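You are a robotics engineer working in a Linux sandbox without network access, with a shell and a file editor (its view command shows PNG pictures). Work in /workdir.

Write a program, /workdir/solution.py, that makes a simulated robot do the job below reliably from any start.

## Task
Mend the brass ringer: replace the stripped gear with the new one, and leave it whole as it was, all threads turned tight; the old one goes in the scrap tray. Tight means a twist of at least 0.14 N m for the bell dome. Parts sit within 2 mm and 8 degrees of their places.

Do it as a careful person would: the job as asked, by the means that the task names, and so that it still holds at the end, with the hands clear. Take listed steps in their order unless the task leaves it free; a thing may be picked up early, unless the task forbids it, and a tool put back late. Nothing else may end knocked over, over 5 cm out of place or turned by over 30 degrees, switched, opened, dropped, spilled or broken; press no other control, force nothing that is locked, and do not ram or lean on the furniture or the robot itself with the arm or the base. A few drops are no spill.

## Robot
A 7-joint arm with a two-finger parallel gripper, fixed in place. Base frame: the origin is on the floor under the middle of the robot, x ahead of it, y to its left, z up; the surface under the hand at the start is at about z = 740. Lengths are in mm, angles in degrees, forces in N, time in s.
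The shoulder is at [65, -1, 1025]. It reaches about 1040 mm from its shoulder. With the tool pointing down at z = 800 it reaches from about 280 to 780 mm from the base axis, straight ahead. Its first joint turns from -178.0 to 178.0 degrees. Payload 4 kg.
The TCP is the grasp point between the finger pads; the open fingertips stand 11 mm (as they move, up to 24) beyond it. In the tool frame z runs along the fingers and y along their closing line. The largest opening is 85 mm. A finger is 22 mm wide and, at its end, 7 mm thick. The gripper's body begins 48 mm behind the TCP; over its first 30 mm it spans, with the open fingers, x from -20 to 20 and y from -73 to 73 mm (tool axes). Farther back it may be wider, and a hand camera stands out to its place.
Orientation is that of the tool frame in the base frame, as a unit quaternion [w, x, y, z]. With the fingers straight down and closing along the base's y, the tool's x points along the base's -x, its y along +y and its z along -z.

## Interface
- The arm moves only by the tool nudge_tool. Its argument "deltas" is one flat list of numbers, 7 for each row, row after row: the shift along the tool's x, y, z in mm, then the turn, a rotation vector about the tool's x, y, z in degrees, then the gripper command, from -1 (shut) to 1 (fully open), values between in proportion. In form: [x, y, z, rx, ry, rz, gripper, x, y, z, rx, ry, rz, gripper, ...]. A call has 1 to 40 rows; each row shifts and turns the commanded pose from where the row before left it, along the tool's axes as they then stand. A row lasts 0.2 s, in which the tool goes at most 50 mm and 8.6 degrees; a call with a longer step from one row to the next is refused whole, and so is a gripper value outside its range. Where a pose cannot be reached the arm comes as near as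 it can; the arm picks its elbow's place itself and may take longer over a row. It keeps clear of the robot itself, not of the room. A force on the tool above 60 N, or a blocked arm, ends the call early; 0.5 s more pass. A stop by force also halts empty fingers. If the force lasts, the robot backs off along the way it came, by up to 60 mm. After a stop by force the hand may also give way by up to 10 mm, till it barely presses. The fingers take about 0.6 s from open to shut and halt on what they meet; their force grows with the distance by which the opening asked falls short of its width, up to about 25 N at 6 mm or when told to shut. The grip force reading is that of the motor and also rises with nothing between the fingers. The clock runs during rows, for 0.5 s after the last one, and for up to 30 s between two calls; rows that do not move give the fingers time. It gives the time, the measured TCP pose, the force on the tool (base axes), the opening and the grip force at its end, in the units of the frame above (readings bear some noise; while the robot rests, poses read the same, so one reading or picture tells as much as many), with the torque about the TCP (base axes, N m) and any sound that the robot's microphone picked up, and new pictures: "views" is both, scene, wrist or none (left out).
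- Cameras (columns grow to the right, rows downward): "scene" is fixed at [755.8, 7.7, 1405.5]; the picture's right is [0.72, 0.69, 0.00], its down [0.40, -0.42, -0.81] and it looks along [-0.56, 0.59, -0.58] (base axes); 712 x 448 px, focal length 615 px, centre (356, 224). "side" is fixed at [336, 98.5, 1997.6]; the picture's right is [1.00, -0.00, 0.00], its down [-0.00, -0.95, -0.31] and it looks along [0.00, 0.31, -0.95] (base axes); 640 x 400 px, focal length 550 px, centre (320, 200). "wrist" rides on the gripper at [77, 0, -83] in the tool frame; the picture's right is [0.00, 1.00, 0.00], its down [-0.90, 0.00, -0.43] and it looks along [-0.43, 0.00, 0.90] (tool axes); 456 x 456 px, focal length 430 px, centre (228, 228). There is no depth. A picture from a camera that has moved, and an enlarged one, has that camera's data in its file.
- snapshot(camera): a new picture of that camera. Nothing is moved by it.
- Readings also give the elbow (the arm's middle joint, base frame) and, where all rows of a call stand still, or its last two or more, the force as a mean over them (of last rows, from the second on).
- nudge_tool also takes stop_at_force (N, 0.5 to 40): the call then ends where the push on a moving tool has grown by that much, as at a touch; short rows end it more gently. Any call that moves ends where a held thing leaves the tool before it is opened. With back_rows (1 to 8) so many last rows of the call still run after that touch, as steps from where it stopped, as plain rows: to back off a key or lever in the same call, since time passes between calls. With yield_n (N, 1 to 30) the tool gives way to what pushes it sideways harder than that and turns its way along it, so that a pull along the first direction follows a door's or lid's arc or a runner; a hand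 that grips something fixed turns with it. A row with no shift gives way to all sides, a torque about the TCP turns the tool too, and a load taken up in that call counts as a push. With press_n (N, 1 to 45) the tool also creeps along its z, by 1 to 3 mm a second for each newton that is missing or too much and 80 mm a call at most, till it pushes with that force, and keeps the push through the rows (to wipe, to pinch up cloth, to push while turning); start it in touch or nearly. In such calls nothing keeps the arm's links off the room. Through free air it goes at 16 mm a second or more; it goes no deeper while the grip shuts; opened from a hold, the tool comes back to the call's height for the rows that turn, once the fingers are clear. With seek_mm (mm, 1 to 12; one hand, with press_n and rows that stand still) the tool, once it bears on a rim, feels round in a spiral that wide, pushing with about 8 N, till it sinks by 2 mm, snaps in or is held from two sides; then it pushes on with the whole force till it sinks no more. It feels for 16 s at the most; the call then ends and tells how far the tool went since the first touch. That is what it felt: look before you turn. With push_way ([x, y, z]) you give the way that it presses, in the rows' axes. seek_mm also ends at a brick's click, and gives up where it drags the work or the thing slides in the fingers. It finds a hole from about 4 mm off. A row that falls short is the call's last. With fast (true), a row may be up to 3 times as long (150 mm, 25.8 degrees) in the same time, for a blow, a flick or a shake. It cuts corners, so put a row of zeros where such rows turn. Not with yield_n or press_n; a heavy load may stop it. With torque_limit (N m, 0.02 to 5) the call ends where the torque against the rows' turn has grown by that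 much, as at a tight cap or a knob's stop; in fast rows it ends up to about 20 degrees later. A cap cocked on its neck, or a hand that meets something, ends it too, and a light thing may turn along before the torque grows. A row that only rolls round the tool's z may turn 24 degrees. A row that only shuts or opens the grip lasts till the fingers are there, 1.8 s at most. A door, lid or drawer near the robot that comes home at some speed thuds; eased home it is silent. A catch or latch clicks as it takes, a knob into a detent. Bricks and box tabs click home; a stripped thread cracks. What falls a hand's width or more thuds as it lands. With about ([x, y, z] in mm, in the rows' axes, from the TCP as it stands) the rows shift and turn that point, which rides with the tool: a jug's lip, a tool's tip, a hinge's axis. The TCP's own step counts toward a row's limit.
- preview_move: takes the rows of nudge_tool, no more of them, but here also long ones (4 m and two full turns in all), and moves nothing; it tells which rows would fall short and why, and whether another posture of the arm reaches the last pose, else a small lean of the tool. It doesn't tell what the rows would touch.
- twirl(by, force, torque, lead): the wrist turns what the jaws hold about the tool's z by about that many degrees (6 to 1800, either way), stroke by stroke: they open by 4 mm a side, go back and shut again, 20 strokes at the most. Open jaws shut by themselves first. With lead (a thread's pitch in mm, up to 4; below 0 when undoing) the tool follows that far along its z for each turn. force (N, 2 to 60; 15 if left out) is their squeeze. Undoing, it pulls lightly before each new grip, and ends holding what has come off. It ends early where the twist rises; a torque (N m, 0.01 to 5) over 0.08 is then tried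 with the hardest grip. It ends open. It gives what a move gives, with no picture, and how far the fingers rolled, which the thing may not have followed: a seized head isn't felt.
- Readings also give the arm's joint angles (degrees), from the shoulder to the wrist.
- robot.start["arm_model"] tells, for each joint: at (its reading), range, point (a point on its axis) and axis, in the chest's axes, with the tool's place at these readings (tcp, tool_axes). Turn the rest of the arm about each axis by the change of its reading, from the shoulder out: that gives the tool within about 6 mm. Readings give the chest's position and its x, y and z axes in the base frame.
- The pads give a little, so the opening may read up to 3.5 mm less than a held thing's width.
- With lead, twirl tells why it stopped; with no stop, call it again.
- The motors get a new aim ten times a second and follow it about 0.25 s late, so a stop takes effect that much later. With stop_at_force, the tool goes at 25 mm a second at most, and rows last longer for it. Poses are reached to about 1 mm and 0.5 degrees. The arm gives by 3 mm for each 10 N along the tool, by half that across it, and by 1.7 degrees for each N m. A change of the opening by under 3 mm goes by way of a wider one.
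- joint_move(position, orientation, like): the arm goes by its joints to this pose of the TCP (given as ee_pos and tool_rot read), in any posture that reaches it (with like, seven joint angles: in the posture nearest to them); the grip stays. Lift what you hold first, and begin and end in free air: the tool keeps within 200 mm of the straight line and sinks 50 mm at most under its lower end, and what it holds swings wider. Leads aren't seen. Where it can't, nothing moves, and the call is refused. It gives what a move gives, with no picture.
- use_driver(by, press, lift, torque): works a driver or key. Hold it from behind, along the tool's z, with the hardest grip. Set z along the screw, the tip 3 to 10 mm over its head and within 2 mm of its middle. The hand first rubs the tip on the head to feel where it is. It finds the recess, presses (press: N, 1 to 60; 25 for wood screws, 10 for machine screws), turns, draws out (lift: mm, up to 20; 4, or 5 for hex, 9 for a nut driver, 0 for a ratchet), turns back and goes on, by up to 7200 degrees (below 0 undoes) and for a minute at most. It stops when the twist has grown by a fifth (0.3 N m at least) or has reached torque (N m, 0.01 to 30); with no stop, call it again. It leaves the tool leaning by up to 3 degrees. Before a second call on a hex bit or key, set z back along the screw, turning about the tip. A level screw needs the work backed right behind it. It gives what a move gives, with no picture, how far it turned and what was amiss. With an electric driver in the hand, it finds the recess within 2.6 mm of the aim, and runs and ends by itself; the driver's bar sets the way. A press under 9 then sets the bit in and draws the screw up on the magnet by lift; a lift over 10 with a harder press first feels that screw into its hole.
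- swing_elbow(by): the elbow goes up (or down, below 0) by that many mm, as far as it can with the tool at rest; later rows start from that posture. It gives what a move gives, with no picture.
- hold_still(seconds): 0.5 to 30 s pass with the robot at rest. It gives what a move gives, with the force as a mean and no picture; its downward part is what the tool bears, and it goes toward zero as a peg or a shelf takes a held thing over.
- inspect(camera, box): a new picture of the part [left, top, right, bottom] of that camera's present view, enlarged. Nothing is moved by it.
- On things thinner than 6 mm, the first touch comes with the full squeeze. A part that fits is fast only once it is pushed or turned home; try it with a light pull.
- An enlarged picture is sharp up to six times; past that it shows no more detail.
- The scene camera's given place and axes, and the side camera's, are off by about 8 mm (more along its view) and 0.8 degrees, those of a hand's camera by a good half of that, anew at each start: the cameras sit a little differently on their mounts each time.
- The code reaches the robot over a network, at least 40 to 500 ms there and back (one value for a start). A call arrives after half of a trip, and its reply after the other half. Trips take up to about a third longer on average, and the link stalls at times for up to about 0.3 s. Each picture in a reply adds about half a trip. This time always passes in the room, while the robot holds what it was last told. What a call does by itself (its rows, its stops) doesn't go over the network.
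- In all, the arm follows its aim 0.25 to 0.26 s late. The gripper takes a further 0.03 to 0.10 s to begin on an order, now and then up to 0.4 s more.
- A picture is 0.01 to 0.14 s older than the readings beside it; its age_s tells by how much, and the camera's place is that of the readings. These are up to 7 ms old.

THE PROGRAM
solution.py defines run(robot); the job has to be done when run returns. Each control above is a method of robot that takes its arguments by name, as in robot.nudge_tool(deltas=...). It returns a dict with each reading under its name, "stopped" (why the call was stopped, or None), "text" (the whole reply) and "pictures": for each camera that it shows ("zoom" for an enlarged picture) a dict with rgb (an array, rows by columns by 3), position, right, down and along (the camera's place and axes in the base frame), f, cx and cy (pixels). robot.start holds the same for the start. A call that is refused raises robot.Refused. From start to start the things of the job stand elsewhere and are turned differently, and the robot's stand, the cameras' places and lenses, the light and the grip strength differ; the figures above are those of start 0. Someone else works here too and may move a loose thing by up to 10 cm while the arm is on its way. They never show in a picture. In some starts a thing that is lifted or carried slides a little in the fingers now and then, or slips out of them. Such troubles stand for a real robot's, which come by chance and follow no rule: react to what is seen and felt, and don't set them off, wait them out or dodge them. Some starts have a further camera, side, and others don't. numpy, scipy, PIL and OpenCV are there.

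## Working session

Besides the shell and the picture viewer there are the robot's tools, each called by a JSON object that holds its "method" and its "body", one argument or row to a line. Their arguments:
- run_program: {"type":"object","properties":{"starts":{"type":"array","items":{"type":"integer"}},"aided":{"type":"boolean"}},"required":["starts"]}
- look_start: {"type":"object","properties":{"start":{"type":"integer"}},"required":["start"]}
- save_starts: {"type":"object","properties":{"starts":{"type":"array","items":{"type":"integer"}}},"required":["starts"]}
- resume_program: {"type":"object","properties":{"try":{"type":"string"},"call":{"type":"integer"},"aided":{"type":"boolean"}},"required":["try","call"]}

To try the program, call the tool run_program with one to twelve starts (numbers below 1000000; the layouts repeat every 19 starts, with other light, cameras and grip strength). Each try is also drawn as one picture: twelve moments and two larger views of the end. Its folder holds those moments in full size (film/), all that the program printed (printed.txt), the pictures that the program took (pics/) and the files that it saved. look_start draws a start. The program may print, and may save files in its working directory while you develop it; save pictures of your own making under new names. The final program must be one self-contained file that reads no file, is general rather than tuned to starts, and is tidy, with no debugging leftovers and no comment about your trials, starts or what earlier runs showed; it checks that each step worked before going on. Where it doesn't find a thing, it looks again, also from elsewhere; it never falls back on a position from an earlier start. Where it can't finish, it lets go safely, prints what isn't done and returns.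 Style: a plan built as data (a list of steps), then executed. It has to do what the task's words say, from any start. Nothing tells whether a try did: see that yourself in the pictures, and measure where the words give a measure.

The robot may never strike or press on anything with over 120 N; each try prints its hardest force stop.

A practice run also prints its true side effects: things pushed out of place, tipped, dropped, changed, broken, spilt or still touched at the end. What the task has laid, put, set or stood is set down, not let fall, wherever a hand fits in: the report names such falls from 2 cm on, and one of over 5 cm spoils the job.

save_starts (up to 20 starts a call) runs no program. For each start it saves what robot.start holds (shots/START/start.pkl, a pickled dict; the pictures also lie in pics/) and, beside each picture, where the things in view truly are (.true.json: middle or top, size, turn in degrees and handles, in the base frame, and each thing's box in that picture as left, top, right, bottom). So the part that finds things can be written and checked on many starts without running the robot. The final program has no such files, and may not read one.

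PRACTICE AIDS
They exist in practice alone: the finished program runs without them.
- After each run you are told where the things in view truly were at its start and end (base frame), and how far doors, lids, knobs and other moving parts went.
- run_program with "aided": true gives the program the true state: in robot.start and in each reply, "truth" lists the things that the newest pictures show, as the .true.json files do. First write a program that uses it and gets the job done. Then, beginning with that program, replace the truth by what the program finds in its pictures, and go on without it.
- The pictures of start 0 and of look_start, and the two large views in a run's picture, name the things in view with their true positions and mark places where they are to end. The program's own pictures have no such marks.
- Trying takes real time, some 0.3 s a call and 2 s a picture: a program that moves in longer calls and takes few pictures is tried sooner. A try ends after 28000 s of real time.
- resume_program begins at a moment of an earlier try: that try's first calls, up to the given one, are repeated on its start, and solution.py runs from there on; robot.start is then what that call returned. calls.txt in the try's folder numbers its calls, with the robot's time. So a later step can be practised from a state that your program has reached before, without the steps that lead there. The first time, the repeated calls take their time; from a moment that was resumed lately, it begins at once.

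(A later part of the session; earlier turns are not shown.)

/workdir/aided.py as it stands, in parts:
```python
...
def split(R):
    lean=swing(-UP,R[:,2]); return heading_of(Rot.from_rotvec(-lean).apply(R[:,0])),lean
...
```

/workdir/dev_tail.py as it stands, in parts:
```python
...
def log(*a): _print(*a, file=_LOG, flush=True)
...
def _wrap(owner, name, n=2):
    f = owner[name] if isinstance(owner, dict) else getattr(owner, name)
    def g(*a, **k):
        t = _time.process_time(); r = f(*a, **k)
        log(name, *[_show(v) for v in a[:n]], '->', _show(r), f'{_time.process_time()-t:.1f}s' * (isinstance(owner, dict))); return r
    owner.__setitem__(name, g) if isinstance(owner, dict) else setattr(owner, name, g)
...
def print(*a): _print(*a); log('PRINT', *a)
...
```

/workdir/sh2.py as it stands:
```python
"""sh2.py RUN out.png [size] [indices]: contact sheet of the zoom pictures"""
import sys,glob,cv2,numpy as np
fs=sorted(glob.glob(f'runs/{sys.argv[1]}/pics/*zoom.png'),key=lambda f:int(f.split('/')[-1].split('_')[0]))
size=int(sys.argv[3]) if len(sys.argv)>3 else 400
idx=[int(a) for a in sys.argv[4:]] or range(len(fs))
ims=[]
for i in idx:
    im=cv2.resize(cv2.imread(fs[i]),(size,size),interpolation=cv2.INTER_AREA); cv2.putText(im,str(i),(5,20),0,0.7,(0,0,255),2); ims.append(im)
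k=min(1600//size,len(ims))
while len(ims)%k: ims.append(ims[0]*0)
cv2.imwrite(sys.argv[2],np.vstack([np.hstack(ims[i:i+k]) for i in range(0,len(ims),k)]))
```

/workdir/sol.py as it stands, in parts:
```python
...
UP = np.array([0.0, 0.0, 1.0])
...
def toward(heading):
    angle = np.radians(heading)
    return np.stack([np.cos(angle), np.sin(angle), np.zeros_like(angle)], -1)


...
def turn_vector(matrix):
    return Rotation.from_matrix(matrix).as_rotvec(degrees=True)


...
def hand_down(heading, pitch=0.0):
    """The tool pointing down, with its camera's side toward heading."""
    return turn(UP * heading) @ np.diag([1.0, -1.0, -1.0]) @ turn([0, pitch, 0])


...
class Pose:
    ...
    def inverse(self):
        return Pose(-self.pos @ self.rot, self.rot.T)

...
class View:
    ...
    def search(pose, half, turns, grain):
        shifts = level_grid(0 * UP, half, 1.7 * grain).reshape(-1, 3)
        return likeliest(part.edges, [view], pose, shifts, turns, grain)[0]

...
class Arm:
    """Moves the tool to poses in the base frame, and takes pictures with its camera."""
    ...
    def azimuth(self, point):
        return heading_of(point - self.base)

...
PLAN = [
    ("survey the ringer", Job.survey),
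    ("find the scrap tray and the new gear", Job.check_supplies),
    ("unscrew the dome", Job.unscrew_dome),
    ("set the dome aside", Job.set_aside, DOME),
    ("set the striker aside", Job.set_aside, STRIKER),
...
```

{"method": "run_program", "body": {
  "starts": [2001,2002,2003,2004,2005,2006,2007,2008,2009,2010,2011,2012]
}}

```text
start 2001: the program ran to its end; ended at 485 s after 201 calls; force stops 0; side effects: none; picture: runs/047_start2001/film.png
truly, at the start (base frame, mm): new gear middle [461.0, 402.0, 746.0], turned 57.0 degrees; bell dome middle [330.0, 518.0, 826.0], turned 0.0 degrees; scrap tray top [535.0, 483.0, 744.0], turned 0.0 degrees; scrap tray middle [535.0, 483.0, 754.0], turned 0.0 degrees; leaflet middle [399.0, 692.0, 873.0], turned 2.0 degrees
truly, at the end (base frame, mm): new gear middle [345.0, 518.0, 812.0], turned 57.0 degrees; bell dome middle [330.0, 518.0, 826.0], turned 31.0 degrees; stripped gear middle [534.0, 482.0, 750.0], turned -75.0 degrees; scrap tray top [535.0, 483.0, 744.0], turned 0.0 degrees; leaflet middle [399.0, 692.0, 873.0], turned 2.0 degrees; scrap tray middle [535.0, 483.0, 754.0], turned 0.0 degrees; swarf magnet middle [695.0, 453.0, 751.0], turned 0.0 degrees
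The ringer is mended.

start 2002: the program ran to its end; ended at 505 s after 194 calls; force stops 0; side effects: none; picture: runs/047_start2002/film.png
truly, at the start (base frame, mm): new gear middle [517.0, 52.0, 746.0], turned 122.0 degrees; bell dome middle [529.0, 133.0, 826.0], turned -45.0 degrees; scrap tray top [618.0, -24.0, 744.0], turned 11.0 degrees; leaflet middle [640.0, 275.0, 873.0], turned -45.0 degrees
truly, at the end (base frame, mm): new gear middle [540.0, 122.0, 812.0], turned 168.0 degrees; bell dome middle [529.0, 133.0, 826.0], turned 32.0 degrees; stripped gear middle [616.0, -24.0, 750.0], turned -60.0 degrees; scrap tray top [618.0, -24.0, 744.0], turned 11.0 degrees; leaflet middle [640.0, 275.0, 873.0], turned -45.0 degrees; scrap tray middle [618.0, -24.0, 754.0], turned 11.0 degrees; swarf magnet middle [741.0, -171.0, 751.0], turned -45.0 degrees
The ringer is mended.

start 2003: the program ran to its end; ended at 531 s after 195 calls; force stops 0; side effects: none; picture: runs/047_start2003/film.png
truly, at the start (base frame, mm): new gear middle [162.0, 410.0, 746.0], turned 142.0 degrees; bell dome middle [280.0, 518.0, 826.0], turned 0.0 degrees; scrap tray top [472.0, 520.0, 744.0], turned -9.0 degrees; leaflet middle [388.0, 691.0, 873.0], turned -1.0 degrees; scrap tray middle [472.0, 520.0, 754.0], turned -9.0 degrees
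truly, at the end (base frame, mm): new gear middle [296.0, 518.0, 812.0], turned 143.0 degrees; bell dome middle [280.0, 518.0, 826.0], turned 20.0 degrees; stripped gear middle [471.0, 520.0, 750.0], turned -75.0 degrees; scrap tray top [472.0, 520.0, 744.0], turned -9.0 degrees; leaflet middle [388.0, 691.0, 873.0], turned -1.0 degrees; scrap tray middle [472.0, 520.0, 754.0], turned -9.0 degrees; swarf magnet middle [645.0, 453.0, 751.0], turned 0.0 degrees
The ringer is mended.

start 2004: the program ran to its end; ended at 538 s after 184 calls; force stops 0; side effects: none; picture: runs/047_start2004/film.png
truly, at the start (base frame, mm): new gear middle [232.0, 411.0, 746.0], turned -95.0 degrees; bell dome middle [230.0, 518.0, 826.0], turned 0.0 degrees; scrap tray top [335.0, 519.0, 744.0], turned 119.0 degrees; leaflet middle [230.0, 694.0, 873.0], turned 0.0 degrees; scrap tray middle [335.0, 519.0, 754.0], turned 119.0 degrees
truly, at the end (base frame, mm): new gear middle [246.0, 518.0, 812.0], turned -110.0 degrees; bell dome middle [230.0, 518.0, 826.0], turned 63.0 degrees; stripped gear middle [332.0, 520.0, 750.0], turned 15.0 degrees; scrap tray top [335.0, 519.0, 744.0], turned 119.0 degrees; leaflet middle [230.0, 694.0, 873.0], turned 0.0 degrees; scrap tray middle [335.0, 519.0, 754.0], turned 119.0 degrees; swarf magnet middle [595.0, 453.0, 751.0], turned 0.0 degrees
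The ringer is mended.

start 2005: the program ran to its end; ended at 579 s after 197 calls; force stops 0; side effects: none; picture: runs/047_start2005/film.png
truly, at the start (base frame, mm): new gear middle [320.0, 378.0, 746.0], turned -22.0 degrees; bell dome middle [230.0, 468.0, 826.0], turned 0.0 degrees; scrap tray top [435.0, 433.0, 744.0], turned 0.0 degrees; scrap tray middle [435.0, 433.0, 754.0], turned 0.0 degrees; swarf magnet middle [595.0, 403.0, 751.0], turned 0.0 degrees
truly, at the end (base frame, mm): new gear middle [246.0, 468.0, 812.0], turned -23.0 degrees; bell dome middle [230.0, 468.0, 826.0], turned 99.0 degrees; stripped gear middle [433.0, 434.0, 750.0], turned -75.0 degrees; scrap tray top [435.0, 433.0, 744.0], turned 0.0 degrees; leaflet middle [230.0, 644.0, 873.0], turned 0.0 degrees; scrap tray middle [435.0, 433.0, 754.0], turned 0.0 degrees; swarf magnet middle [595.0, 403.0, 751.0], turned 0.0 degrees
The ringer is mended.

start 2006: the program ran to its end; ended at 151 s after 93 calls; force stops 0; side effects: none; picture: runs/047_start2006/film.png
truly, at the start (base frame, mm): new gear middle [386.0, 495.0, 746.0], turned 116.0 degrees; bell dome middle [380.0, 568.0, 826.0], turned 0.0 degrees; scrap tray top [562.0, 560.0, 744.0], turned 123.0 degrees; leaflet middle [398.0, 744.0, 873.0], turned 1.0 degrees; scrap tray middle [562.0, 560.0, 754.0], turned 123.0 degrees
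truly, at the end (base frame, mm): new gear middle [386.0, 495.0, 746.0], turned 116.0 degrees; bell dome middle [380.0, 568.0, 826.0], turned 0.0 degrees; scrap tray top [562.0, 560.0, 744.0], turned 123.0 degrees; leaflet middle [398.0, 744.0, 873.0], turned 1.0 degrees
find the scrap tray and the new gear: the scrap tray is nowhere to be seen
Not done: find the scrap tray and the new gear; unscrew the dome; set the dome aside; set the striker aside; put the stripped gear in the scrap tray; inspect the bare pin; fit the new gear; fit the striker; put the dome on and screw it tight; take the hand away

start 2007: the program ran to its end; ended at 476 s after 190 calls; force stops 0; side effects: none; picture: runs/047_start2007/film.png
truly, at the start (base frame, mm): new gear middle [310.0, 332.0, 746.0], turned -142.0 degrees; bell dome middle [330.0, 418.0, 826.0], turned 0.0 degrees; scrap tray top [535.0, 383.0, 744.0], turned 0.0 degrees; leaflet middle [344.0, 572.0, 873.0], turned -1.0 degrees
truly, at the end (base frame, mm): new gear middle [346.0, 418.0, 812.0], turned -143.0 degrees; bell dome middle [330.0, 418.0, 826.0], turned 68.0 degrees; stripped gear middle [533.0, 383.0, 750.0], turned -75.0 degrees; scrap tray top [535.0, 383.0, 744.0], turned 0.0 degrees; leaflet middle [344.0, 572.0, 873.0], turned -1.0 degrees; scrap tray middle [535.0, 383.0, 754.0], turned 0.0 degrees; swarf magnet middle [695.0, 353.0, 751.0], turned 0.0 degrees
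The ringer is mended.

start 2008: the program ran to its end; ended at 23 s after 33 calls; force stops 0; side effects: none; picture: runs/047_start2008/film.png
truly, at the start (base frame, mm): new gear middle [322.0, 368.0, 746.0], turned -74.0 degrees; bell dome middle [280.0, 468.0, 826.0], turned 0.0 degrees; scrap tray top [418.0, 400.0, 744.0], turned 80.0 degrees
truly, at the end (base frame, mm): new gear middle [322.0, 368.0, 746.0], turned -74.0 degrees; bell dome middle [280.0, 468.0, 826.0], turned 0.0 degrees; scrap tray top [418.0, 400.0, 744.0], turned 80.0 degrees
survey the ringer: it found no way there; nothing moved
survey the ringer: it found no way there; nothing moved
survey the ringer: it found no way there; nothing moved
survey the ringer: it found no way there; nothing moved
survey the ringer: it found no way there; nothing moved
survey the ringer: it found no way there; nothing moved
survey the ringer: it found no way there; nothing moved
survey the ringer: it found no way there; nothing moved
Not done: survey the ringer; find the scrap tray and the new gear; unscrew the dome; set the dome aside; set the striker aside; put the stripped gear in the scrap tray; inspect the bare pin; fit the new gear; fit the striker; put the dome on and screw it tight; take the hand away

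start 2009: the program ran to its end; ended at 488 s after 181 calls; force stops 0; side effects: none; picture: runs/047_start2009/film.png
truly, at the start (base frame, mm): new gear middle [362.0, 298.0, 746.0], turned 59.0 degrees; bell dome middle [330.0, 418.0, 826.0], turned 0.0 degrees; scrap tray top [535.0, 383.0, 744.0], turned 0.0 degrees; scrap tray middle [535.0, 383.0, 754.0], turned 0.0 degrees; leaflet middle [306.0, 589.0, 873.0], turned 1.0 degrees
truly, at the end (base frame, mm): new gear middle [345.0, 418.0, 812.0], turned 60.0 degrees; bell dome middle [330.0, 418.0, 826.0], turned 68.0 degrees; stripped gear middle [539.0, 383.0, 750.0], turned -75.0 degrees; scrap tray top [535.0, 383.0, 744.0], turned 0.0 degrees; leaflet middle [306.0, 589.0, 873.0], turned 1.0 degrees; scrap tray middle [535.0, 383.0, 754.0], turned 0.0 degrees; swarf magnet middle [695.0, 353.0, 751.0], turned 0.0 degrees
The ringer is mended.

start 2010: the program ran to its end; ended at 509 s after 192 calls; force stops 0; side effects: none; picture: runs/047_start2010/film.png
truly, at the start (base frame, mm): new gear middle [423.0, 487.0, 746.0], turned -149.0 degrees; bell dome middle [330.0, 568.0, 826.0], turned 0.0 degrees; scrap tray top [537.0, 570.0, 744.0], turned -171.0 degrees
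truly, at the end (base frame, mm): new gear middle [346.0, 568.0, 812.0], turned -148.0 degrees; bell dome middle [330.0, 568.0, 826.0], turned 79.0 degrees; stripped gear middle [535.0, 571.0, 750.0], turned -90.0 degrees; scrap tray top [538.0, 570.0, 744.0], turned -171.0 degrees; leaflet middle [334.0, 744.0, 873.0], turned -2.0 degrees; scrap tray middle [538.0, 570.0, 754.0], turned -171.0 degrees; swarf magnet middle [695.0, 503.0, 751.0], turned 0.0 degrees
The ringer is mended.

start 2011: the program ran to its end; ended at 577 s after 192 calls; force stops 0; side effects: none; picture: runs/047_start2011/film.png
truly, at the start (base frame, mm): new gear middle [425.0, 397.0, 746.0], turned 11.0 degrees; bell dome middle [330.0, 468.0, 826.0], turned 0.0 degrees; scrap tray top [535.0, 433.0, 744.0], turned 0.0 degrees; leaflet middle [270.0, 627.0, 873.0], turned -2.0 degrees; scrap tray middle [535.0, 433.0, 754.0], turned 0.0 degrees
truly, at the end (base frame, mm): new gear middle [345.0, 468.0, 812.0], turned 11.0 degrees; bell dome middle [330.0, 468.0, 826.0], turned 63.0 degrees; stripped gear middle [537.0, 433.0, 750.0], turned -75.0 degrees; scrap tray top [535.0, 433.0, 744.0], turned 0.0 degrees; leaflet middle [270.0, 627.0, 873.0], turned -2.0 degrees; scrap tray middle [535.0, 433.0, 754.0], turned 0.0 degrees; swarf magnet middle [695.0, 403.0, 751.0], turned 0.0 degrees
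fit the striker: the striker is no longer where it was
The ringer is mended.

start 2012: the program ran to its end; ended at 654 s after 224 calls; force stops 0; side effects: none; picture: runs/047_start2012/film.png
truly, at the start (base frame, mm): new gear middle [363.0, -618.0, 746.0], turned 179.0 degrees; bell dome middle [522.0, -423.0, 826.0], turned -135.0 degrees; scrap tray top [382.0, -451.0, 744.0], turned -79.0 degrees
truly, at the end (base frame, mm): new gear middle [511.0, -434.0, 812.0], turned 179.0 degrees; bell dome middle [522.0, -423.0, 826.0], turned -77.0 degrees; stripped gear middle [381.0, -450.0, 750.0], turned -150.0 degrees; scrap tray top [382.0, -451.0, 744.0], turned -79.0 degrees; leaflet middle [649.0, -538.0, 873.0], turned -138.0 degrees; scrap tray middle [382.0, -451.0, 754.0], turned -79.0 degrees; swarf magnet middle [218.0, -635.0, 751.0], turned -135.0 degrees
The ringer is mended.
```

```bash
cd /workdir && head -14 runs/047_start2008/calls.txt | cut -c1-420; echo; head -30 runs/047_start2006/calls.txt | cut -c1-140; ls runs/047_start2006/pics | grep png | tr '\n' ' '
```

```text
1 0.1 s snapshot
2 0.4 s snapshot
3 2.5 s nudge_tool
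4 2.8 s snapshot
5 3.0 s snapshot
6 5.0 s nudge_tool
7 5.3 s snapshot
8 5.6 s snapshot
9 7.6 s nudge_tool
10 7.9 s snapshot
11 8.2 s snapshot
12 10.3 s nudge_tool
13 10.6 s snapshot
14 10.9 s snapshot

1 0.1 s snapshot
2 0.2 s snapshot
3 3.8 s nudge_tool
4 3.9 s inspect
5 4.9 s nudge_tool
6 4.9 s inspect
7 7.3 s nudge_tool
8 7.3 s snapshot
9 10.3 s nudge_tool
10 10.4 s snapshot
11 13.4 s nudge_tool
12 13.5 s snapshot
13 16.6 s nudge_tool
14 16.7 s snapshot
15 19.1 s nudge_tool
16 19.2 s snapshot
17 24.4 s nudge_tool
18 24.4 s snapshot
19 35.3 s nudge_tool
20 35.3 s inspect
21 37.8 s nudge_tool
22 37.9 s inspect
23 40.0 s nudge_tool
24 40.0 s snapshot
25 41.8 s nudge_tool
26 41.8 s snapshot
27 43.6 s nudge_tool
28 43.7 s inspect
29 50.0 s nudge_tool
30 50.0 s snapshot
000_scene.png 000_side.png 000_wrist.png 001_scene.png 002_side.png 004_zoom.png 006_zoom.png 009_wrist.png 011_wrist.png 014_wrist.png 016_wrist.png 019_wrist.png 022_wrist.png 025_zoom.png 027_zoom.png 029_wrist.png 032_wrist.png 034_zoom.png 037_wrist.png 039_wrist.png 042_zoom.png 044_zoom.png 046_wrist.png 049_wrist.png 052_wrist.png 054_wrist.png 057_zoom.png 059_zoom.png 061_wrist.png 064_wrist.png 066_zoom.png 069_wrist.png 071_wrist.png 074_zoom.png 076_wrist.png 078_wrist.png 081_wrist.png 083_wrist.png 086_zoom.png 088_zoom.png 090_wrist.png 092_wrist.png 095_zoom.png 097_wrist.png 099_wrist.png 102_zoom.png 104_wrist.png 106_wrist.png 109_wrist.png 111_wrist.png 
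```

View /workdir/runs/047_start2008/film.png

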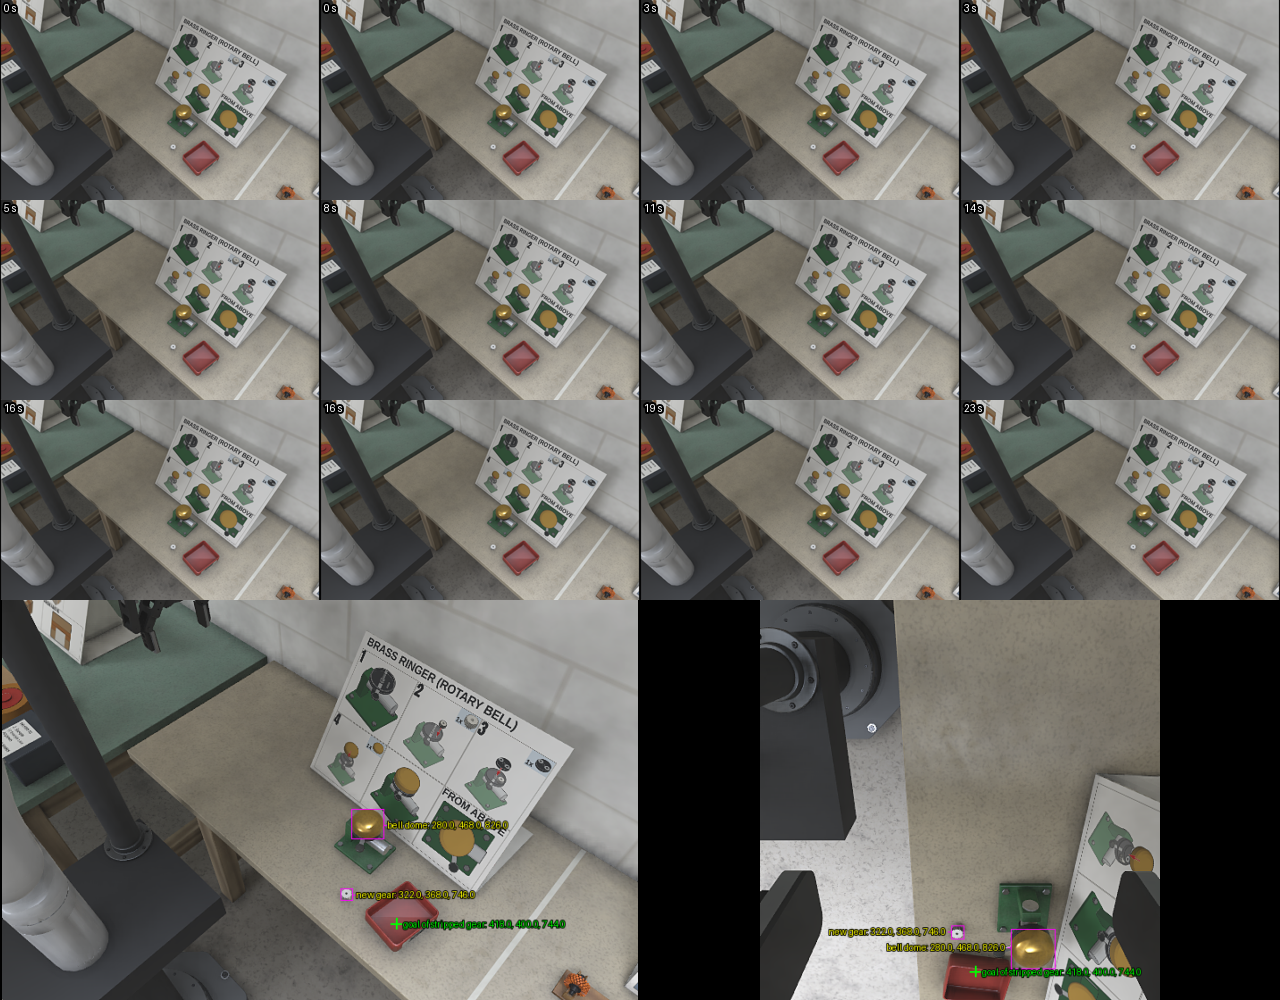

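{"method": "save_starts", "body": {
  "starts": [2006,2008]
}}

```text
shots/2006: start.pkl, pics/000_scene.true.json, pics/000_wrist.true.json, pics/000_side.true.json
shots/2008: start.pkl, pics/000_scene.true.json, pics/000_wrist.true.json, pics/000_side.true.json
```

```bash
cd /workdir && python3 - <<'EOF'
import pickle,numpy as np
np.set_printoptions(suppress=True,precision=1,linewidth=200)
import glob
for s in list(range(19))+[2006,2008]:
    st=pickle.load(open(f'shots/{s}/start.pkl','rb'))
    print(s,st['ee_pos'],st['joint angles'],st['elbow'],st['chest position'],{k:np.array(v['position']) for k,v in st['pictures'].items() if k!='wrist'})
print(st['text'][:1500])
EOF
sed -n 1,12p runs/045_start108/log.txt | cut -c1-200
```

```text
0 [178.2, 424.1, 1069.3] [74.5, 17.9, 0.4, 80.6, -0.1, 81.5, 105.8] [97.5, 122.2, 1425.3] [-0.1, -0.0, 1024.8] {'scene': array([ 755.8,    7.7, 1405.5]), 'side': array([ 336. ,   98.5, 1997.6])}
1 [438.5, 138.3, 1068.6] [-22.9, 23.7, -63.5, 86.1, 21.2, 83.3, 138.8] [207.7, -71.2, 1410.2] [-0.0, 0.0, 1024.6] {'scene': array([ -69.9,  -85.3, 1400. ]), 'side': array([ 470.3,  128.4, 1656.6])}
2 [317.8, 332.4, 1026.0] [51.0, 16.6, -1.3, 90.5, 0.4, 72.9, 127.6] [142.0, 89.7, 1427.9] [0.0, -0.1, 1024.8] {'scene': array([-258. ,  158.7, 1378.7]), 'side': array([ 422.8,  251.1, 1645.2])}
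3 [242.4, 390.7, 1017.8] [63.6, 18.3, -1.7, 89.6, 0.5, 72.0, 114.7] [124.2, 117.1, 1427.0] [-0.1, 0.4, 1024.7] {'scene': array([ 820.9,  -16.5, 1445. ]), 'side': array([ 498.2,  460.8, 1641.8])}
4 [452.8, -79.2, 1094.7] [3.1, 12.1, 18.9, 84.3, -3.9, 84.3, -164.2] [149.8, -0.1, 1437.0] [-0.1, 0.1, 1024.8] {'scene': array([ -49. , -761. , 1530.6]), 'side': array([  54.3,  -45.9, 1672.2])}
5 [429.9, 332.3, 1076.4] [40.9, 25.9, -1.6, 67.3, 0.7, 86.8, 137.6] [201.3, 116.4, 1401.4] [0.0, -0.2, 1024.6] {'scene': array([ 860.4,   38.4, 1435. ]), 'side': array([ 316.5,  563.9, 1624.9])}
6 [370.7, 272.2, 1023.1] [32.3, 16.3, -11.5, 92.0, 3.4, 72.0, 135.6] [161.7, 59.1, 1428.4] [-0.0, -0.1, 1024.8] {'scene': array([1051.7,  232.2, 1314.4]), 'side': array([ 552.9,  184.4, 1652.2])}
7 [398.1, -233.1, 1126.4] [-13.9, 13.6, 28.2, 77.3, -6.4, 90.6, -138.6] [157.0, -28.6, 1430.7] [0.0, -0.2, 1025.0] {'scene': array([ 667.8, -501.9, 1473.7]), 'side': array([ 223. ,   29.5, 1678.7])}
8 [453.5, 299.5, 1063.5] [32.9, 25.9, -7.2, 70.0, 3.2, 84.3, 140.3] [219.9, 96.3, 1404.1] [0.1, -0.0, 1024.9] {'scene': array([1165.3,   66.8, 1630.6]), 'side': array([ 188.2,  159.9, 1660.8])}
9 [419.5, 188.1, 1018.6] [-1.3, 19.2, -39.1, 93.1, 12.6, 72.1, 139.8] [195.0, -12.5, 1421.6] [0.1, -0.1, 1024.8] {'scene': array([ 761.8,  139.6, 1445.7]), 'side': array([  96.2,  213.3, 1662.4])}
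10 [69.6, 454.3, 1045.7] [88.7, 20.4, 0.2, 81.4, -0.1, 78.2, 91.4] [67.9, 147.6, 1419.1] [0.1, 0.0, 1024.9] {'scene': array([ 758.9,   71.9, 1470.1]), 'side': array([ 447.8,  -76.2, 1961.3])}
11 [269.6, 365.6, 1055.6] [57.6, 15.8, -3.3, 86.1, 0.9, 78.1, 119.1] [124.8, 93.5, 1430.1] [-0.0, -0.1, 1024.6] {'scene': array([1124.9,  -26.1, 1664. ]), 'side': array([ 468.7,  597.5, 1680.2])}
12 [373.2, 267.2, 1038.0] [31.2, 15.6, -12.1, 90.2, 3.3, 74.6, 136.3] [158.8, 52.9, 1431.1] [-0.1, -0.0, 1024.8] {'scene': array([1021.3,   88.4, 1309.4]), 'side': array([ 693.3,  275.1, 2004.3])}
13 [324.5, 325.8, 1085.2] [47.0, 15.0, -5.1, 81.8, 1.3, 83.2, 127.9] [136.2, 74.3, 1432.8] [0.1, 0.0, 1024.7] {'scene': array([1068.2,  -42.6, 1628.6]), 'side': array([ 581.6,  394.4, 1629.3])}
14 [3.8, 459.7, 1041.3] [94.0, 21.9, -4.2, 80.1, 1.6, 78.1, 81.7] [56.6, 156.3, 1413.3] [-0.0, -0.1, 1024.9] {'scene': array([ 778.6,   82. , 1561.2]), 'side': array([ 288.8,  -50.7, 2063.3])}
15 [324.1, 307.7, 1083.9] [49.1, 12.9, -0.2, 84.7, 0.0, 82.4, 130.7] [122.1, 67.1, 1431.3] [0.1, -0.0, 1024.7] {'scene': array([1015.3, -191.9, 1613.4]), 'side': array([ 596.3,  230.9, 1649.3])}
16 [498.4, 76.2, 1049.0] [-28.1, 31.6, -64.2, 81.3, 28.3, 84.4, 144.7] [246.6, -110.4, 1385.0] [0.1, -0.2, 1024.5] {'scene': array([ -50.6,   12.6, 1568.5]), 'side': array([ 607.2,  126.3, 1677.1])}
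17 [443.2, -314.9, 1050.6] [-28.9, 26.1, 17.7, 72.4, -7.7, 82.5, -134.1] [220.1, -96.8, 1403.2] [-0.2, -0.1, 1024.8] {'scene': array([-157.9, -452.1, 1473.2]), 'side': array([ 415.6, -495. , 1704.4])}
18 [394.6, 233.0, 1073.0] [15.4, 15.3, -25.7, 85.3, 6.7, 80.9, 138.6] [161.6, 20.4, 1433.7] [0.1, 0.1, 1024.6] {'scene': array([-274.5,  138.7, 1433.9]), 'side': array([ 298.8,  126.4, 1671.2])}
2006 [257.3, 381.2, 1026.2] [62.4, 17.7, -0.1, 88.9, 0.0, 73.4, 117.4] [123.3, 110.0, 1425.5] [-0.0, 0.2, 1024.8] {'scene': array([ 845.9,  289.4, 1555.1]), 'side': array([ 458.5,   47.4, 1971.5])}
2008 [-36.9, 374.5, 1108.0] [86.3, 11.3, -22.7, 83.4, 4.4, 86.2, 71.1] [72.4, 81.3, 1439.5] [0.0, -0.0, 1024.8] {'scene': array([ 586.2,   34.1, 1558. ]), 'side': array([  33.6,  -93.2, 1973.5])}
time: 0.0
ee_pos: [-36.9, 374.5, 1108.0]
tool_rot: [0.0, 0.0, 1.0, 0.0]
contact_force: [-1.3, -0.1, -0.1]
ft_torque: [0.0, -0.02, -0.01]
finger_gap: 85.3
grip_force: 0.0
joint angles: [86.3, 11.3, -22.7, 83.4, 4.4, 86.2, 71.1]
elbow: [72.4, 81.3, 1439.5]
chest position: [0.0, -0.0, 1024.8]
chest axes: [[1.0, -0.0004, 0.0], [0.0004, 1.0, 0.0], [0.0, 0.0, 1.0]]
===== survey the ringer 0
  #1 snapshot [('new gear', [322.0, 368.0, 746.0], 0, -74.0), ('bell dome', [280.0, 468.0, 826.0], 0, 0.0)]
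  #2 snapshot [('new gear', [322.0, 368.0, 746.0], 0, -74.0), ('bell dome', [280.0, 468.0, 826.0], 0, 0.0)]
fit dome  <[287.5 480.  837. ] tilt 0.0 to 0 x 0.0 m 0.00> -> <[278.22 487.36 836.15] tilt 0.0 to -54 x 0.0 m 0.72> 0.2s
fit dome  <[-444.   259.5  837. ] tilt 0.0 to 0 x 0.0 m 0.00> -> <[-420.96  248.9   837.78] tilt 0.0 to -113 x 0.0 m 0.36> 0.2s
fit dome  <[-374.  256.  837.] tilt 0.0 to 0 x 0.0 m 0.00> -> <[-349.11  271.11  836.88] tilt 0.0 to -73 x -0.0 m 0.29> 0.1s
fit dome  <[739.  336.5 837. ] tilt 0.0 to 0 x 0.0 m 0.00> -> <[749.04 349.89 836.02] tilt 0.0 to 92 x -0.0 m 0.39> 0.2s
fit dome  <[151.  588.5 837. ] tilt 0.0 to 0 x 0.0 m 0.00> -> <[127.44 593.71 836.62] tilt 0.0 to 67 x 0.0 m 0.33> 0.2s
  #3 3.4 nudge 7  [291.4, 450.2, 1058.2] F [0.9, 0.0, -0.1] Tz 0.01 gap 85.1 j7 132.8 j3 -14.6  
     ERR 223.6 [-1.07  0.21 -1.8 ] [0. 0. 0.] [-0.2  -0.15  0.1 ]
  #4 inspect [('new gear', [322.0, 368.0, 746.0], 0, -74.0), ('bell dome', [280.0, 468.0, 826.0], 0, 0.0)]
  #5 4.8 nudge 3  [263.7, 525.6, 1060.1] F [-1.2, 0.6, -0.5] Tz -0.01 gap 85.1 j7 127.7 j3 -12.8  
```

```bash
cd /workdir && python3 - <<'EOF'
import cv2,numpy as np
a=[cv2.resize(cv2.imread(f'shots/{s}/pics/000_{c}.png'),(640,400)) for s in (2008,) for c in ('scene','side')]
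cv2.imwrite('v/a.png',np.hstack(a))
EOF
cat > x6.py <<'EOF'
PLAN[:] = PLAN[:1]
TRIES = 1
_nudge = Arm.nudge
def _n(self, rows, **o):
    r = _nudge(self, rows, **o); print(self.reply['text'][:700]); return r
Arm.nudge = _n
EOF
cat sol.py dev_tail.py x6.py > solution.py
```

```text
(no output)
```

View /workdir/v/a.png

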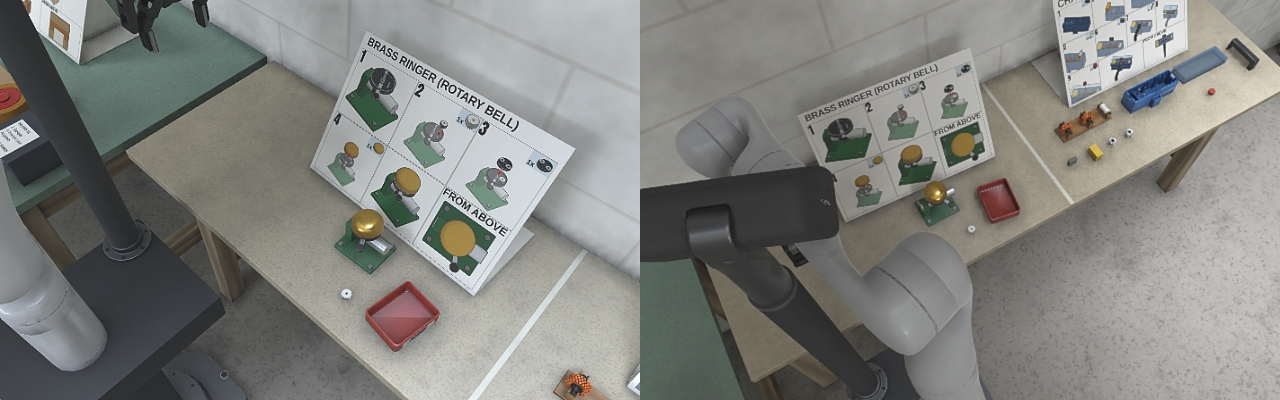

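{"method": "run_program", "body": {
  "starts": [2008],
  "aided": true
}}

```text
start 2008: the program ran to its end; ended at 4 s after 5 calls; force stops 0; side effects: none; picture: runs/049_start2008/film.png
truly, at the start (base frame, mm): new gear middle [322.0, 368.0, 746.0], turned -74.0 degrees; bell dome middle [280.0, 468.0, 826.0], turned 0.0 degrees; scrap tray top [418.0, 400.0, 744.0], turned 80.0 degrees
truly, at the end (base frame, mm): new gear middle [322.0, 368.0, 746.0], turned -74.0 degrees; bell dome middle [280.0, 468.0, 826.0], turned 0.0 degrees; scrap tray top [418.0, 400.0, 744.0], turned 80.0 degrees
time: 2.3
ee_pos: [-35.9, 375.3, 1107.8]
tool_rot: [0.0, 0.001, 1.0, 0.0]
contact_force: [0.1, 0.1, -0.7]
ft_torque: [-0.01, 0.0, -0.02]
finger_gap: 85.3
grip_force: 0.1
joint angles: [86.2, 11.4, -22.7, 83.3, 4.4, 86.2, 71.1]
elbow: [72.4, 81.3, 1439.5]
out of reach, approached as far as the arm can: row 1 (row 1: the arm would meet the robot's body; short by 30.0 mm and 2.0 degrees)
joints allow a turn about the tool's z of: [0.0, 0.0]
chest position: [0.0, -0.0, 1024.8]
chest axes: [[1.0, 0.0, 0.0], [0.0, 1.0, 0.0], [0.0, 0.0, 1.0]]
survey the ringer: it found no way there; nothing moved
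time: 3.6
ee_pos: [-36.0, 375.2, 1107.8]
tool_rot: [0.0, 0.0, 1.0, 0.0]
contact_force: [0.4, 0.5, -0.2]
mean force: [0.08, 0.24, 0.02]
ft_torque: [-0.03, 0.0, 0.0]
finger_gap: 85.3
grip_force: 0.1
joint angles: [86.2, 11.4, -22.7, 83.3, 4.4, 86.2, 71.1]
elbow: [72.4, 81.3, 1439.5]
joints allow a turn about the tool's z of: [0.0, 0.0]
chest position: [0.0, -0.0, 1024.8]
chest axes: [[1.0, 0.0, 0.0], [0.0, 1.0, 0.0], [0.0, 0.0, 1.0]]
Not done: survey the ringer
```

```bash
cd /workdir && cat > solution.py <<'EOF'
import numpy as np
def run(robot):
    def pv(name,row,n=1):
        try:
            r=robot.preview_move(deltas=(row+[1])*n); print(name, {k:v for k,v in r.items() if k not in('text','pictures')} if name=='up' else '', r['text'][:260].replace('\n',' | '))
        except robot.Refused as e: print(name,'refused',e)
    pv('zero',[0,0,0,0,0,0])
    for d in (3,30):
        print(d)
        pv('up',[0,0,-d,0,0,0]); pv('down',[0,0,d,0,0,0]); pv('+x',[-d,0,0,0,0,0]); pv('-x',[d,0,0,0,0,0]); pv('+y',[0,d,0,0,0,0]); pv('-y',[0,-d,0,0,0,0])
    pv('roll+',[0,0,0,0,0,5]); pv('roll-',[0,0,0,0,0,-5])
    pv('far',[-300,0,0,0,0,0])
    for by in (30,-30,-100):
        try: print(by, robot.swing_elbow(by=by)['text'][:420].replace('\n',' | '))
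        except robot.Refused as e: print('swing refused',e)
        pv('+x',[-30,0,0,0,0,0])
EOF
```

```text
(no output)
```

{"method": "run_program", "body": {
  "starts": [2008],
  "aided": true
}}

```text
start 2008: the program ran to its end; ended at 6 s after 22 calls; force stops 0; side effects: none; picture: runs/050_start2008/film.png
truly, at the start (base frame, mm): new gear middle [322.0, 368.0, 746.0], turned -74.0 degrees; bell dome middle [280.0, 468.0, 826.0], turned 0.0 degrees; scrap tray top [418.0, 400.0, 744.0], turned 80.0 degrees
truly, at the end (base frame, mm): new gear middle [322.0, 368.0, 746.0], turned -74.0 degrees; bell dome middle [280.0, 468.0, 826.0], turned 0.0 degrees; scrap tray top [418.0, 400.0, 744.0], turned 80.0 degrees
.0]}, {'name': 'bell dome', 'centre': [280.0, 468.0, 826.0], 'size': [56.0, 56.0, 23.0], 'yaw': 0.0, 'tilt': 0, 'foot_top_z': [814.0, 837.0]}, {'name': 'scrap tray', 'top': [418.0, 400.0, 744.0], 'size': [90.0, 70.0], 'yaw': 80.0}]} would fall short: row 1 (row 1: the arm would meet the robot's body; short by 28.0 mm and 0.0 degrees; another posture of the arm reaches the last pose)
down  every row is in reach
+x  every row is in reach
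-x  would fall short: row 1 (row 1: the arm would meet the robot's body; short by 30.0 mm and 0.0 degrees; another posture of the arm reaches the last pose)
+y  would fall short: row 1 (row 1: the arm would meet the robot's body; short by 30.0 mm and 0.0 degrees; another posture of the arm reaches the last pose)
-y  would fall short: row 1 (row 1: the arm would meet the robot's body; short by 30.0 mm and 0.0 degrees; another posture of the arm reaches the last pose)
roll+  would fall short: row 1 (row 1: the arm would meet the robot's body; short by 0.0 mm and 4.0 degrees; another posture of the arm reaches the last pose)
roll-  every row is in reach
far  every row is in reach
30 time: 3.5 | ee_pos: [-37.0, 374.5, 1108.0] | tool_rot: [0.0, 0.0, 1.0, 0.0] | contact_force: [1.3, 0.6, -0.2] | ft_torque: [0.0, 0.0, -0.03] | finger_gap: 85.3 | grip_force: 0.0 | joint angles: [86.3, 11.3, -22.7, 83.4, 4.4, 86.2, 71.1] | elbow: [72.4, 81.3, 1439.5] | out of reach, approached as far as the arm can: row 1 | chest position: [0.0, -0.0, 1024.8] | chest axes: [[1.0, 0.0, 0.0], [0.0, 1.0, 0.0], [0.0, 0.0, 1.0]]
+x  every row is in reach
-30 time: 4.7 | ee_pos: [-37.0, 374.5, 1108.0] | tool_rot: [0.0, 0.0, 1.0, 0.0] | contact_force: [-0.1, -0.4, -0.8] | ft_torque: [0.02, 0.02, -0.01] | finger_gap: 85.3 | grip_force: 0.0 | joint angles: [86.3, 11.3, -22.7, 83.4, 4.4, 86.2, 71.1] | elbow: [72.4, 81.3, 1439.5] | out of reach, approached as far as the arm can: row 1 | chest position: [0.0, -0.0, 1024.8] | chest axes: [[1.0, 0.0, 0.0], [0.0, 1.0, 0.0], [0.0, 0.0, 1.0]]
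+x  every row is in reach
-100 time: 5.8 | ee_pos: [-37.0, 374.5, 1108.0] | tool_rot: [0.0, 0.0, 1.0, 0.0] | contact_force: [0.7, 0.0, -0.6] | ft_torque: [0.0, 0.0, 0.02] | finger_gap: 85.3 | grip_force: 0.0 | joint angles: [86.3, 11.3, -22.7, 83.4, 4.4, 86.2, 71.1] | elbow: [72.4, 81.3, 1439.5] | out of reach, approached as far as the arm can: row 1 | chest position: [0.0, -0.0, 1024.8] | chest axes: [[1.0, 0.0, 0.0], [0.0, 1.0, 0.0], [0.0, 0.0, 1.0]]
+x  every row is in reach
```

```bash
cd /workdir && cat > x7.py <<'EOF'

import re
def run(robot):
    arm = Arm(robot)
    out = [f"az {arm.azimuth(arm.tool.pos):.0f} j {np.round(robot.start['joint angles'])[[0,2,6]]}"]
    for sense in (1, -1):
        for r, z in ((400, 1060), (480, 890)):
            az0 = arm.azimuth(arm.tool.pos)
            a = az0 - 20 * np.sign(az0)
            poses = [Pose(arm.base + 440 * toward(a) + UP * 1060, arm.tool.rot), Pose(arm.base + r * toward(a) + UP * z, hand_down(a + 60 * np.sign(arm.wrist_roll)))]
            azs = [az0, a] + list(np.arange(a, sense * 131, sense * 6.0))[:38]
            poses += [Pose(arm.base + r * toward(x) + UP * z, hand_down(x + 60 * np.sign(arm.wrist_roll))) for x in azs[2:]]
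            steps = [p.inverse() * q for p, q in zip([arm.aim] + poses, poses)]
            t = robot.preview_move(deltas=[float(v) for s in steps for v in (*s.pos, *turn_vector(s.rot), 1)])['text']
            m = re.search(r'\(row (\d+): ([^;]*)', t)
            out.append(f"{azs[int(m.group(1)) - 1]:.0f}{'B' if 'body' in m.group(2) else '?'}" if m else 'free')
    print(*out)
EOF
cat sol.py x7.py > solution.py
```

```text
(no output)
```

{"method": "run_program", "body": {
  "starts": [2008,2001,2004,2006,2012,113,104,0],
  "aided": true
}}

```text
start 2008: the program ran to its end; ended at 1 s after 4 calls; force stops 0; side effects: none; picture: runs/051_start2008/film.png
truly, at the start (base frame, mm): new gear middle [322.0, 368.0, 746.0], turned -74.0 degrees; bell dome middle [280.0, 468.0, 826.0], turned 0.0 degrees; scrap tray top [418.0, 400.0, 744.0], turned 80.0 degrees
truly, at the end (base frame, mm): new gear middle [322.0, 368.0, 746.0], turned -74.0 degrees; bell dome middle [280.0, 468.0, 826.0], turned 0.0 degrees; scrap tray top [418.0, 400.0, 744.0], turned 80.0 degrees
az 105 j [ 86. -23.  71.] 105B 105B 105B 105B

start 2001: the program ran to its end; ended at 0 s after 4 calls; force stops 0; side effects: none; picture: runs/051_start2001/film.png
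truly, at the start (base frame, mm): new gear middle [461.0, 402.0, 746.0], turned 57.0 degrees; bell dome middle [330.0, 518.0, 826.0], turned 0.0 degrees; scrap tray top [535.0, 483.0, 744.0], turned 0.0 degrees; scrap tray middle [535.0, 483.0, 754.0], turned 0.0 degrees; leaflet middle [399.0, 692.0, 873.0], turned 2.0 degrees
truly, at the end (base frame, mm): new gear middle [461.0, 402.0, 746.0], turned 57.0 degrees; bell dome middle [330.0, 518.0, 826.0], turned 0.0 degrees; scrap tray top [535.0, 483.0, 744.0], turned 0.0 degrees; scrap tray middle [535.0, 483.0, 754.0], turned 0.0 degrees; leaflet middle [399.0, 692.0, 873.0], turned 2.0 degrees
az 54 j [ 53.  -1. 126.] free free free free

start 2004: the program ran to its end; ended at 2 s after 4 calls; force stops 0; side effects: none; picture: runs/051_start2004/film.png
truly, at the start (base frame, mm): new gear middle [232.0, 411.0, 746.0], turned -95.0 degrees; bell dome middle [230.0, 518.0, 826.0], turned 0.0 degrees; scrap tray top [335.0, 519.0, 744.0], turned 119.0 degrees; leaflet middle [230.0, 694.0, 873.0], turned 0.0 degrees; scrap tray middle [335.0, 519.0, 754.0], turned 119.0 degrees
truly, at the end (base frame, mm): new gear middle [232.0, 411.0, 746.0], turned -95.0 degrees; bell dome middle [230.0, 518.0, 826.0], turned 0.0 degrees; scrap tray top [335.0, 519.0, 744.0], turned 119.0 degrees; leaflet middle [230.0, 694.0, 873.0], turned 0.0 degrees; scrap tray middle [335.0, 519.0, 754.0], turned 119.0 degrees
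az 86 j [86.  0. 94.] free free free free

start 2006: the program ran to its end; ended at 0 s after 4 calls; force stops 0; side effects: none; picture: runs/051_start2006/film.png
truly, at the start (base frame, mm): new gear middle [386.0, 495.0, 746.0], turned 116.0 degrees; bell dome middle [380.0, 568.0, 826.0], turned 0.0 degrees; scrap tray top [562.0, 560.0, 744.0], turned 123.0 degrees; leaflet middle [398.0, 744.0, 873.0], turned 1.0 degrees; scrap tray middle [562.0, 560.0, 754.0], turned 123.0 degrees
truly, at the end (base frame, mm): new gear middle [386.0, 495.0, 746.0], turned 116.0 degrees; bell dome middle [380.0, 568.0, 826.0], turned 0.0 degrees; scrap tray top [562.0, 560.0, 744.0], turned 123.0 degrees; leaflet middle [398.0, 744.0, 873.0], turned 1.0 degrees; scrap tray middle [562.0, 560.0, 754.0], turned 123.0 degrees
az 63 j [ 62.  -0. 117.] free free free free

start 2012: the program ran to its end; ended at 0 s after 4 calls; force stops 0; side effects: none; picture: runs/051_start2012/film.png
truly, at the start (base frame, mm): new gear middle [363.0, -618.0, 746.0], turned 179.0 degrees; bell dome middle [522.0, -423.0, 826.0], turned -135.0 degrees; scrap tray top [382.0, -451.0, 744.0], turned -79.0 degrees
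truly, at the end (base frame, mm): new gear middle [363.0, -618.0, 746.0], turned 179.0 degrees; bell dome middle [522.0, -423.0, 826.0], turned -135.0 degrees; scrap tray top [382.0, -451.0, 744.0], turned -79.0 degrees
az -83 j [-82.   0. -97.] free free free free

start 113: the program ran to its end; ended at 2 s after 4 calls; force stops 0; side effects: none; picture: runs/051_start113/film.png
truly, at the start (base frame, mm): new gear middle [168.0, 388.0, 746.0], turned -95.0 degrees; bell dome middle [230.0, 468.0, 826.0], turned 0.0 degrees; scrap tray top [406.0, 461.0, 744.0], turned -115.0 degrees
truly, at the end (base frame, mm): new gear middle [168.0, 388.0, 746.0], turned -95.0 degrees; bell dome middle [230.0, 468.0, 826.0], turned 0.0 degrees; scrap tray top [406.0, 461.0, 744.0], turned -115.0 degrees
az 113 j [ 74. -54.  51.] free free free free

start 104: the program ran to its end; ended at 0 s after 4 calls; force stops 0; side effects: none; picture: runs/051_start104/film.png
truly, at the start (base frame, mm): new gear middle [232.0, 411.0, 746.0], turned -95.0 degrees; bell dome middle [230.0, 518.0, 826.0], turned 0.0 degrees; scrap tray top [335.0, 519.0, 744.0], turned 119.0 degrees
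truly, at the end (base frame, mm): new gear middle [232.0, 411.0, 746.0], turned -95.0 degrees; bell dome middle [230.0, 518.0, 826.0], turned 0.0 degrees; scrap tray top [335.0, 519.0, 744.0], turned 119.0 degrees
az 80 j [ 79.  -1. 100.] free free free free

start 0: the program ran to its end; ended at 0 s after 4 calls; force stops 0; side effects: none; picture: runs/051_start0/film.png
truly, at the start (base frame, mm): new gear middle [302.0, 490.0, 746.0], turned 43.0 degrees; bell dome middle [280.0, 568.0, 826.0], turned 0.0 degrees; scrap tray top [485.0, 533.0, 744.0], turned 0.0 degrees; leaflet middle [293.0, 744.0, 873.0], turned -1.0 degrees
truly, at the end (base frame, mm): new gear middle [302.0, 490.0, 746.0], turned 43.0 degrees; bell dome middle [280.0, 568.0, 826.0], turned 0.0 degrees; scrap tray top [485.0, 533.0, 744.0], turned 0.0 degrees; leaflet middle [293.0, 744.0, 873.0], turned -1.0 degrees
az 74 j [ 74.   0. 106.] free free free free
```

```bash
cd /workdir && python3 - <<'EOF'
import cv2,numpy as np,glob
ims=[]
for d in sorted(glob.glob('runs/04[457]_*')):
    im=cv2.resize(cv2.imread(d+'/pics/000_scene.png'),(266,168),interpolation=cv2.INTER_AREA); cv2.putText(im,d.split('start')[1],(3,16),0,0.55,(0,255,255),2); ims.append(im)
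while len(ims)%6: ims.append(ims[0]*0)
cv2.imwrite('v/a.png',np.vstack([np.hstack(ims[i:i+6]) for i in range(0,len(ims),6)]))
EOF
```

```text
(no output)
```

View /workdir/v/a.png

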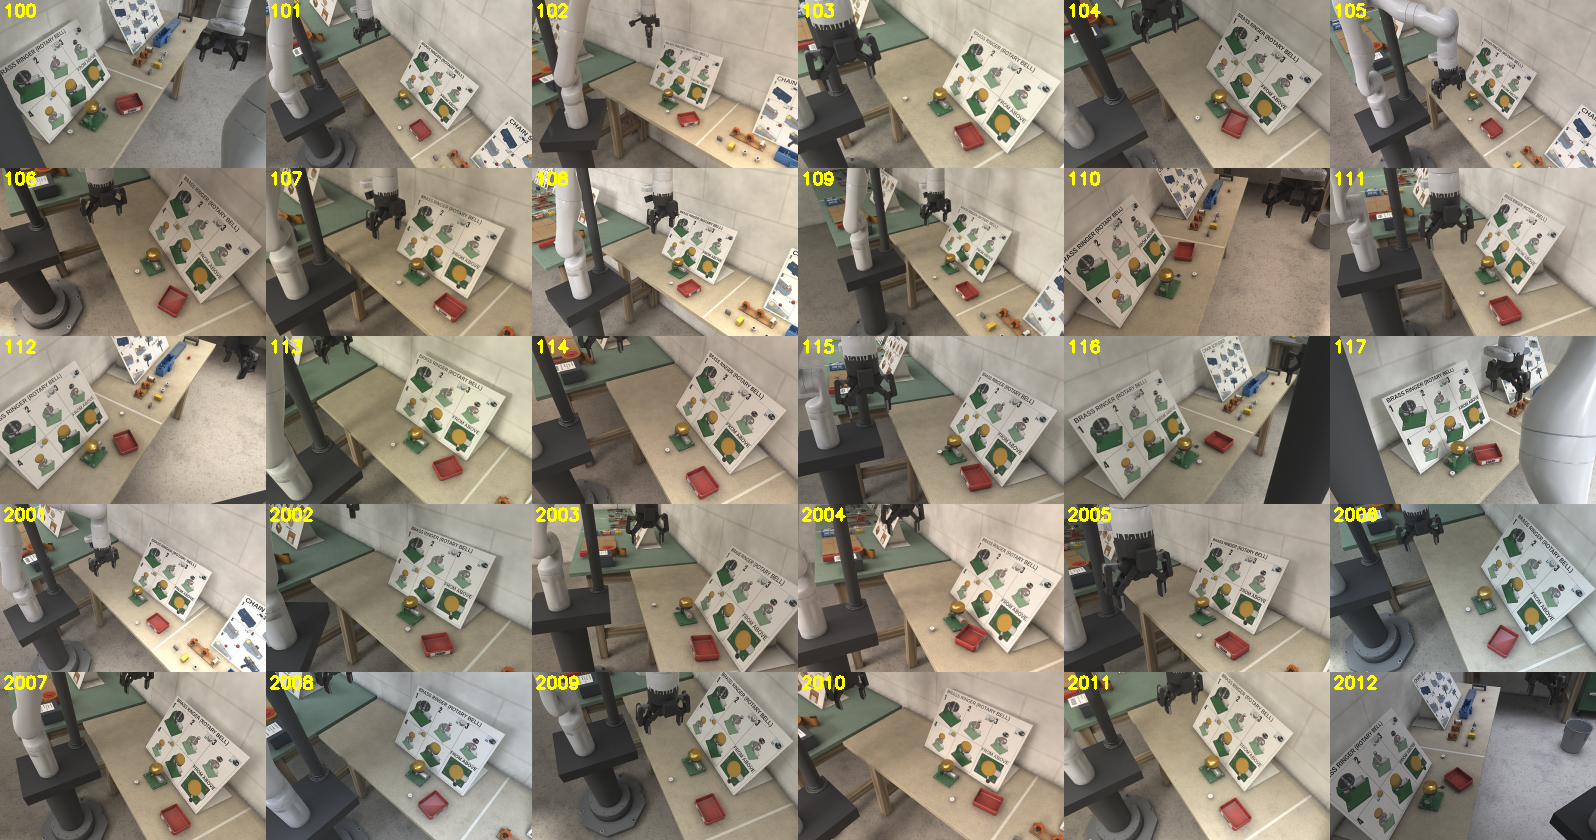

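```bash
cd /workdir && python3 sh2.py 047_start2006 v/a.png 266 && cat > x6.py <<'EOF'
PLAN[:] = PLAN[:2]
_wrap(Job, 'has_colour')
_red = redness
def redness(*a):
    r = _red(*a); log('   redness', round(r, 2)); return r
_blobs = blobs
def blobs(t, *a):
    r = _blobs(t, *a); log('   blobs', t.name, np.array(r[:6]).round().tolist()); return r
EOF
cat sol.py dev_tail.py x6.py > solution.py
```

```text
(no output)
```

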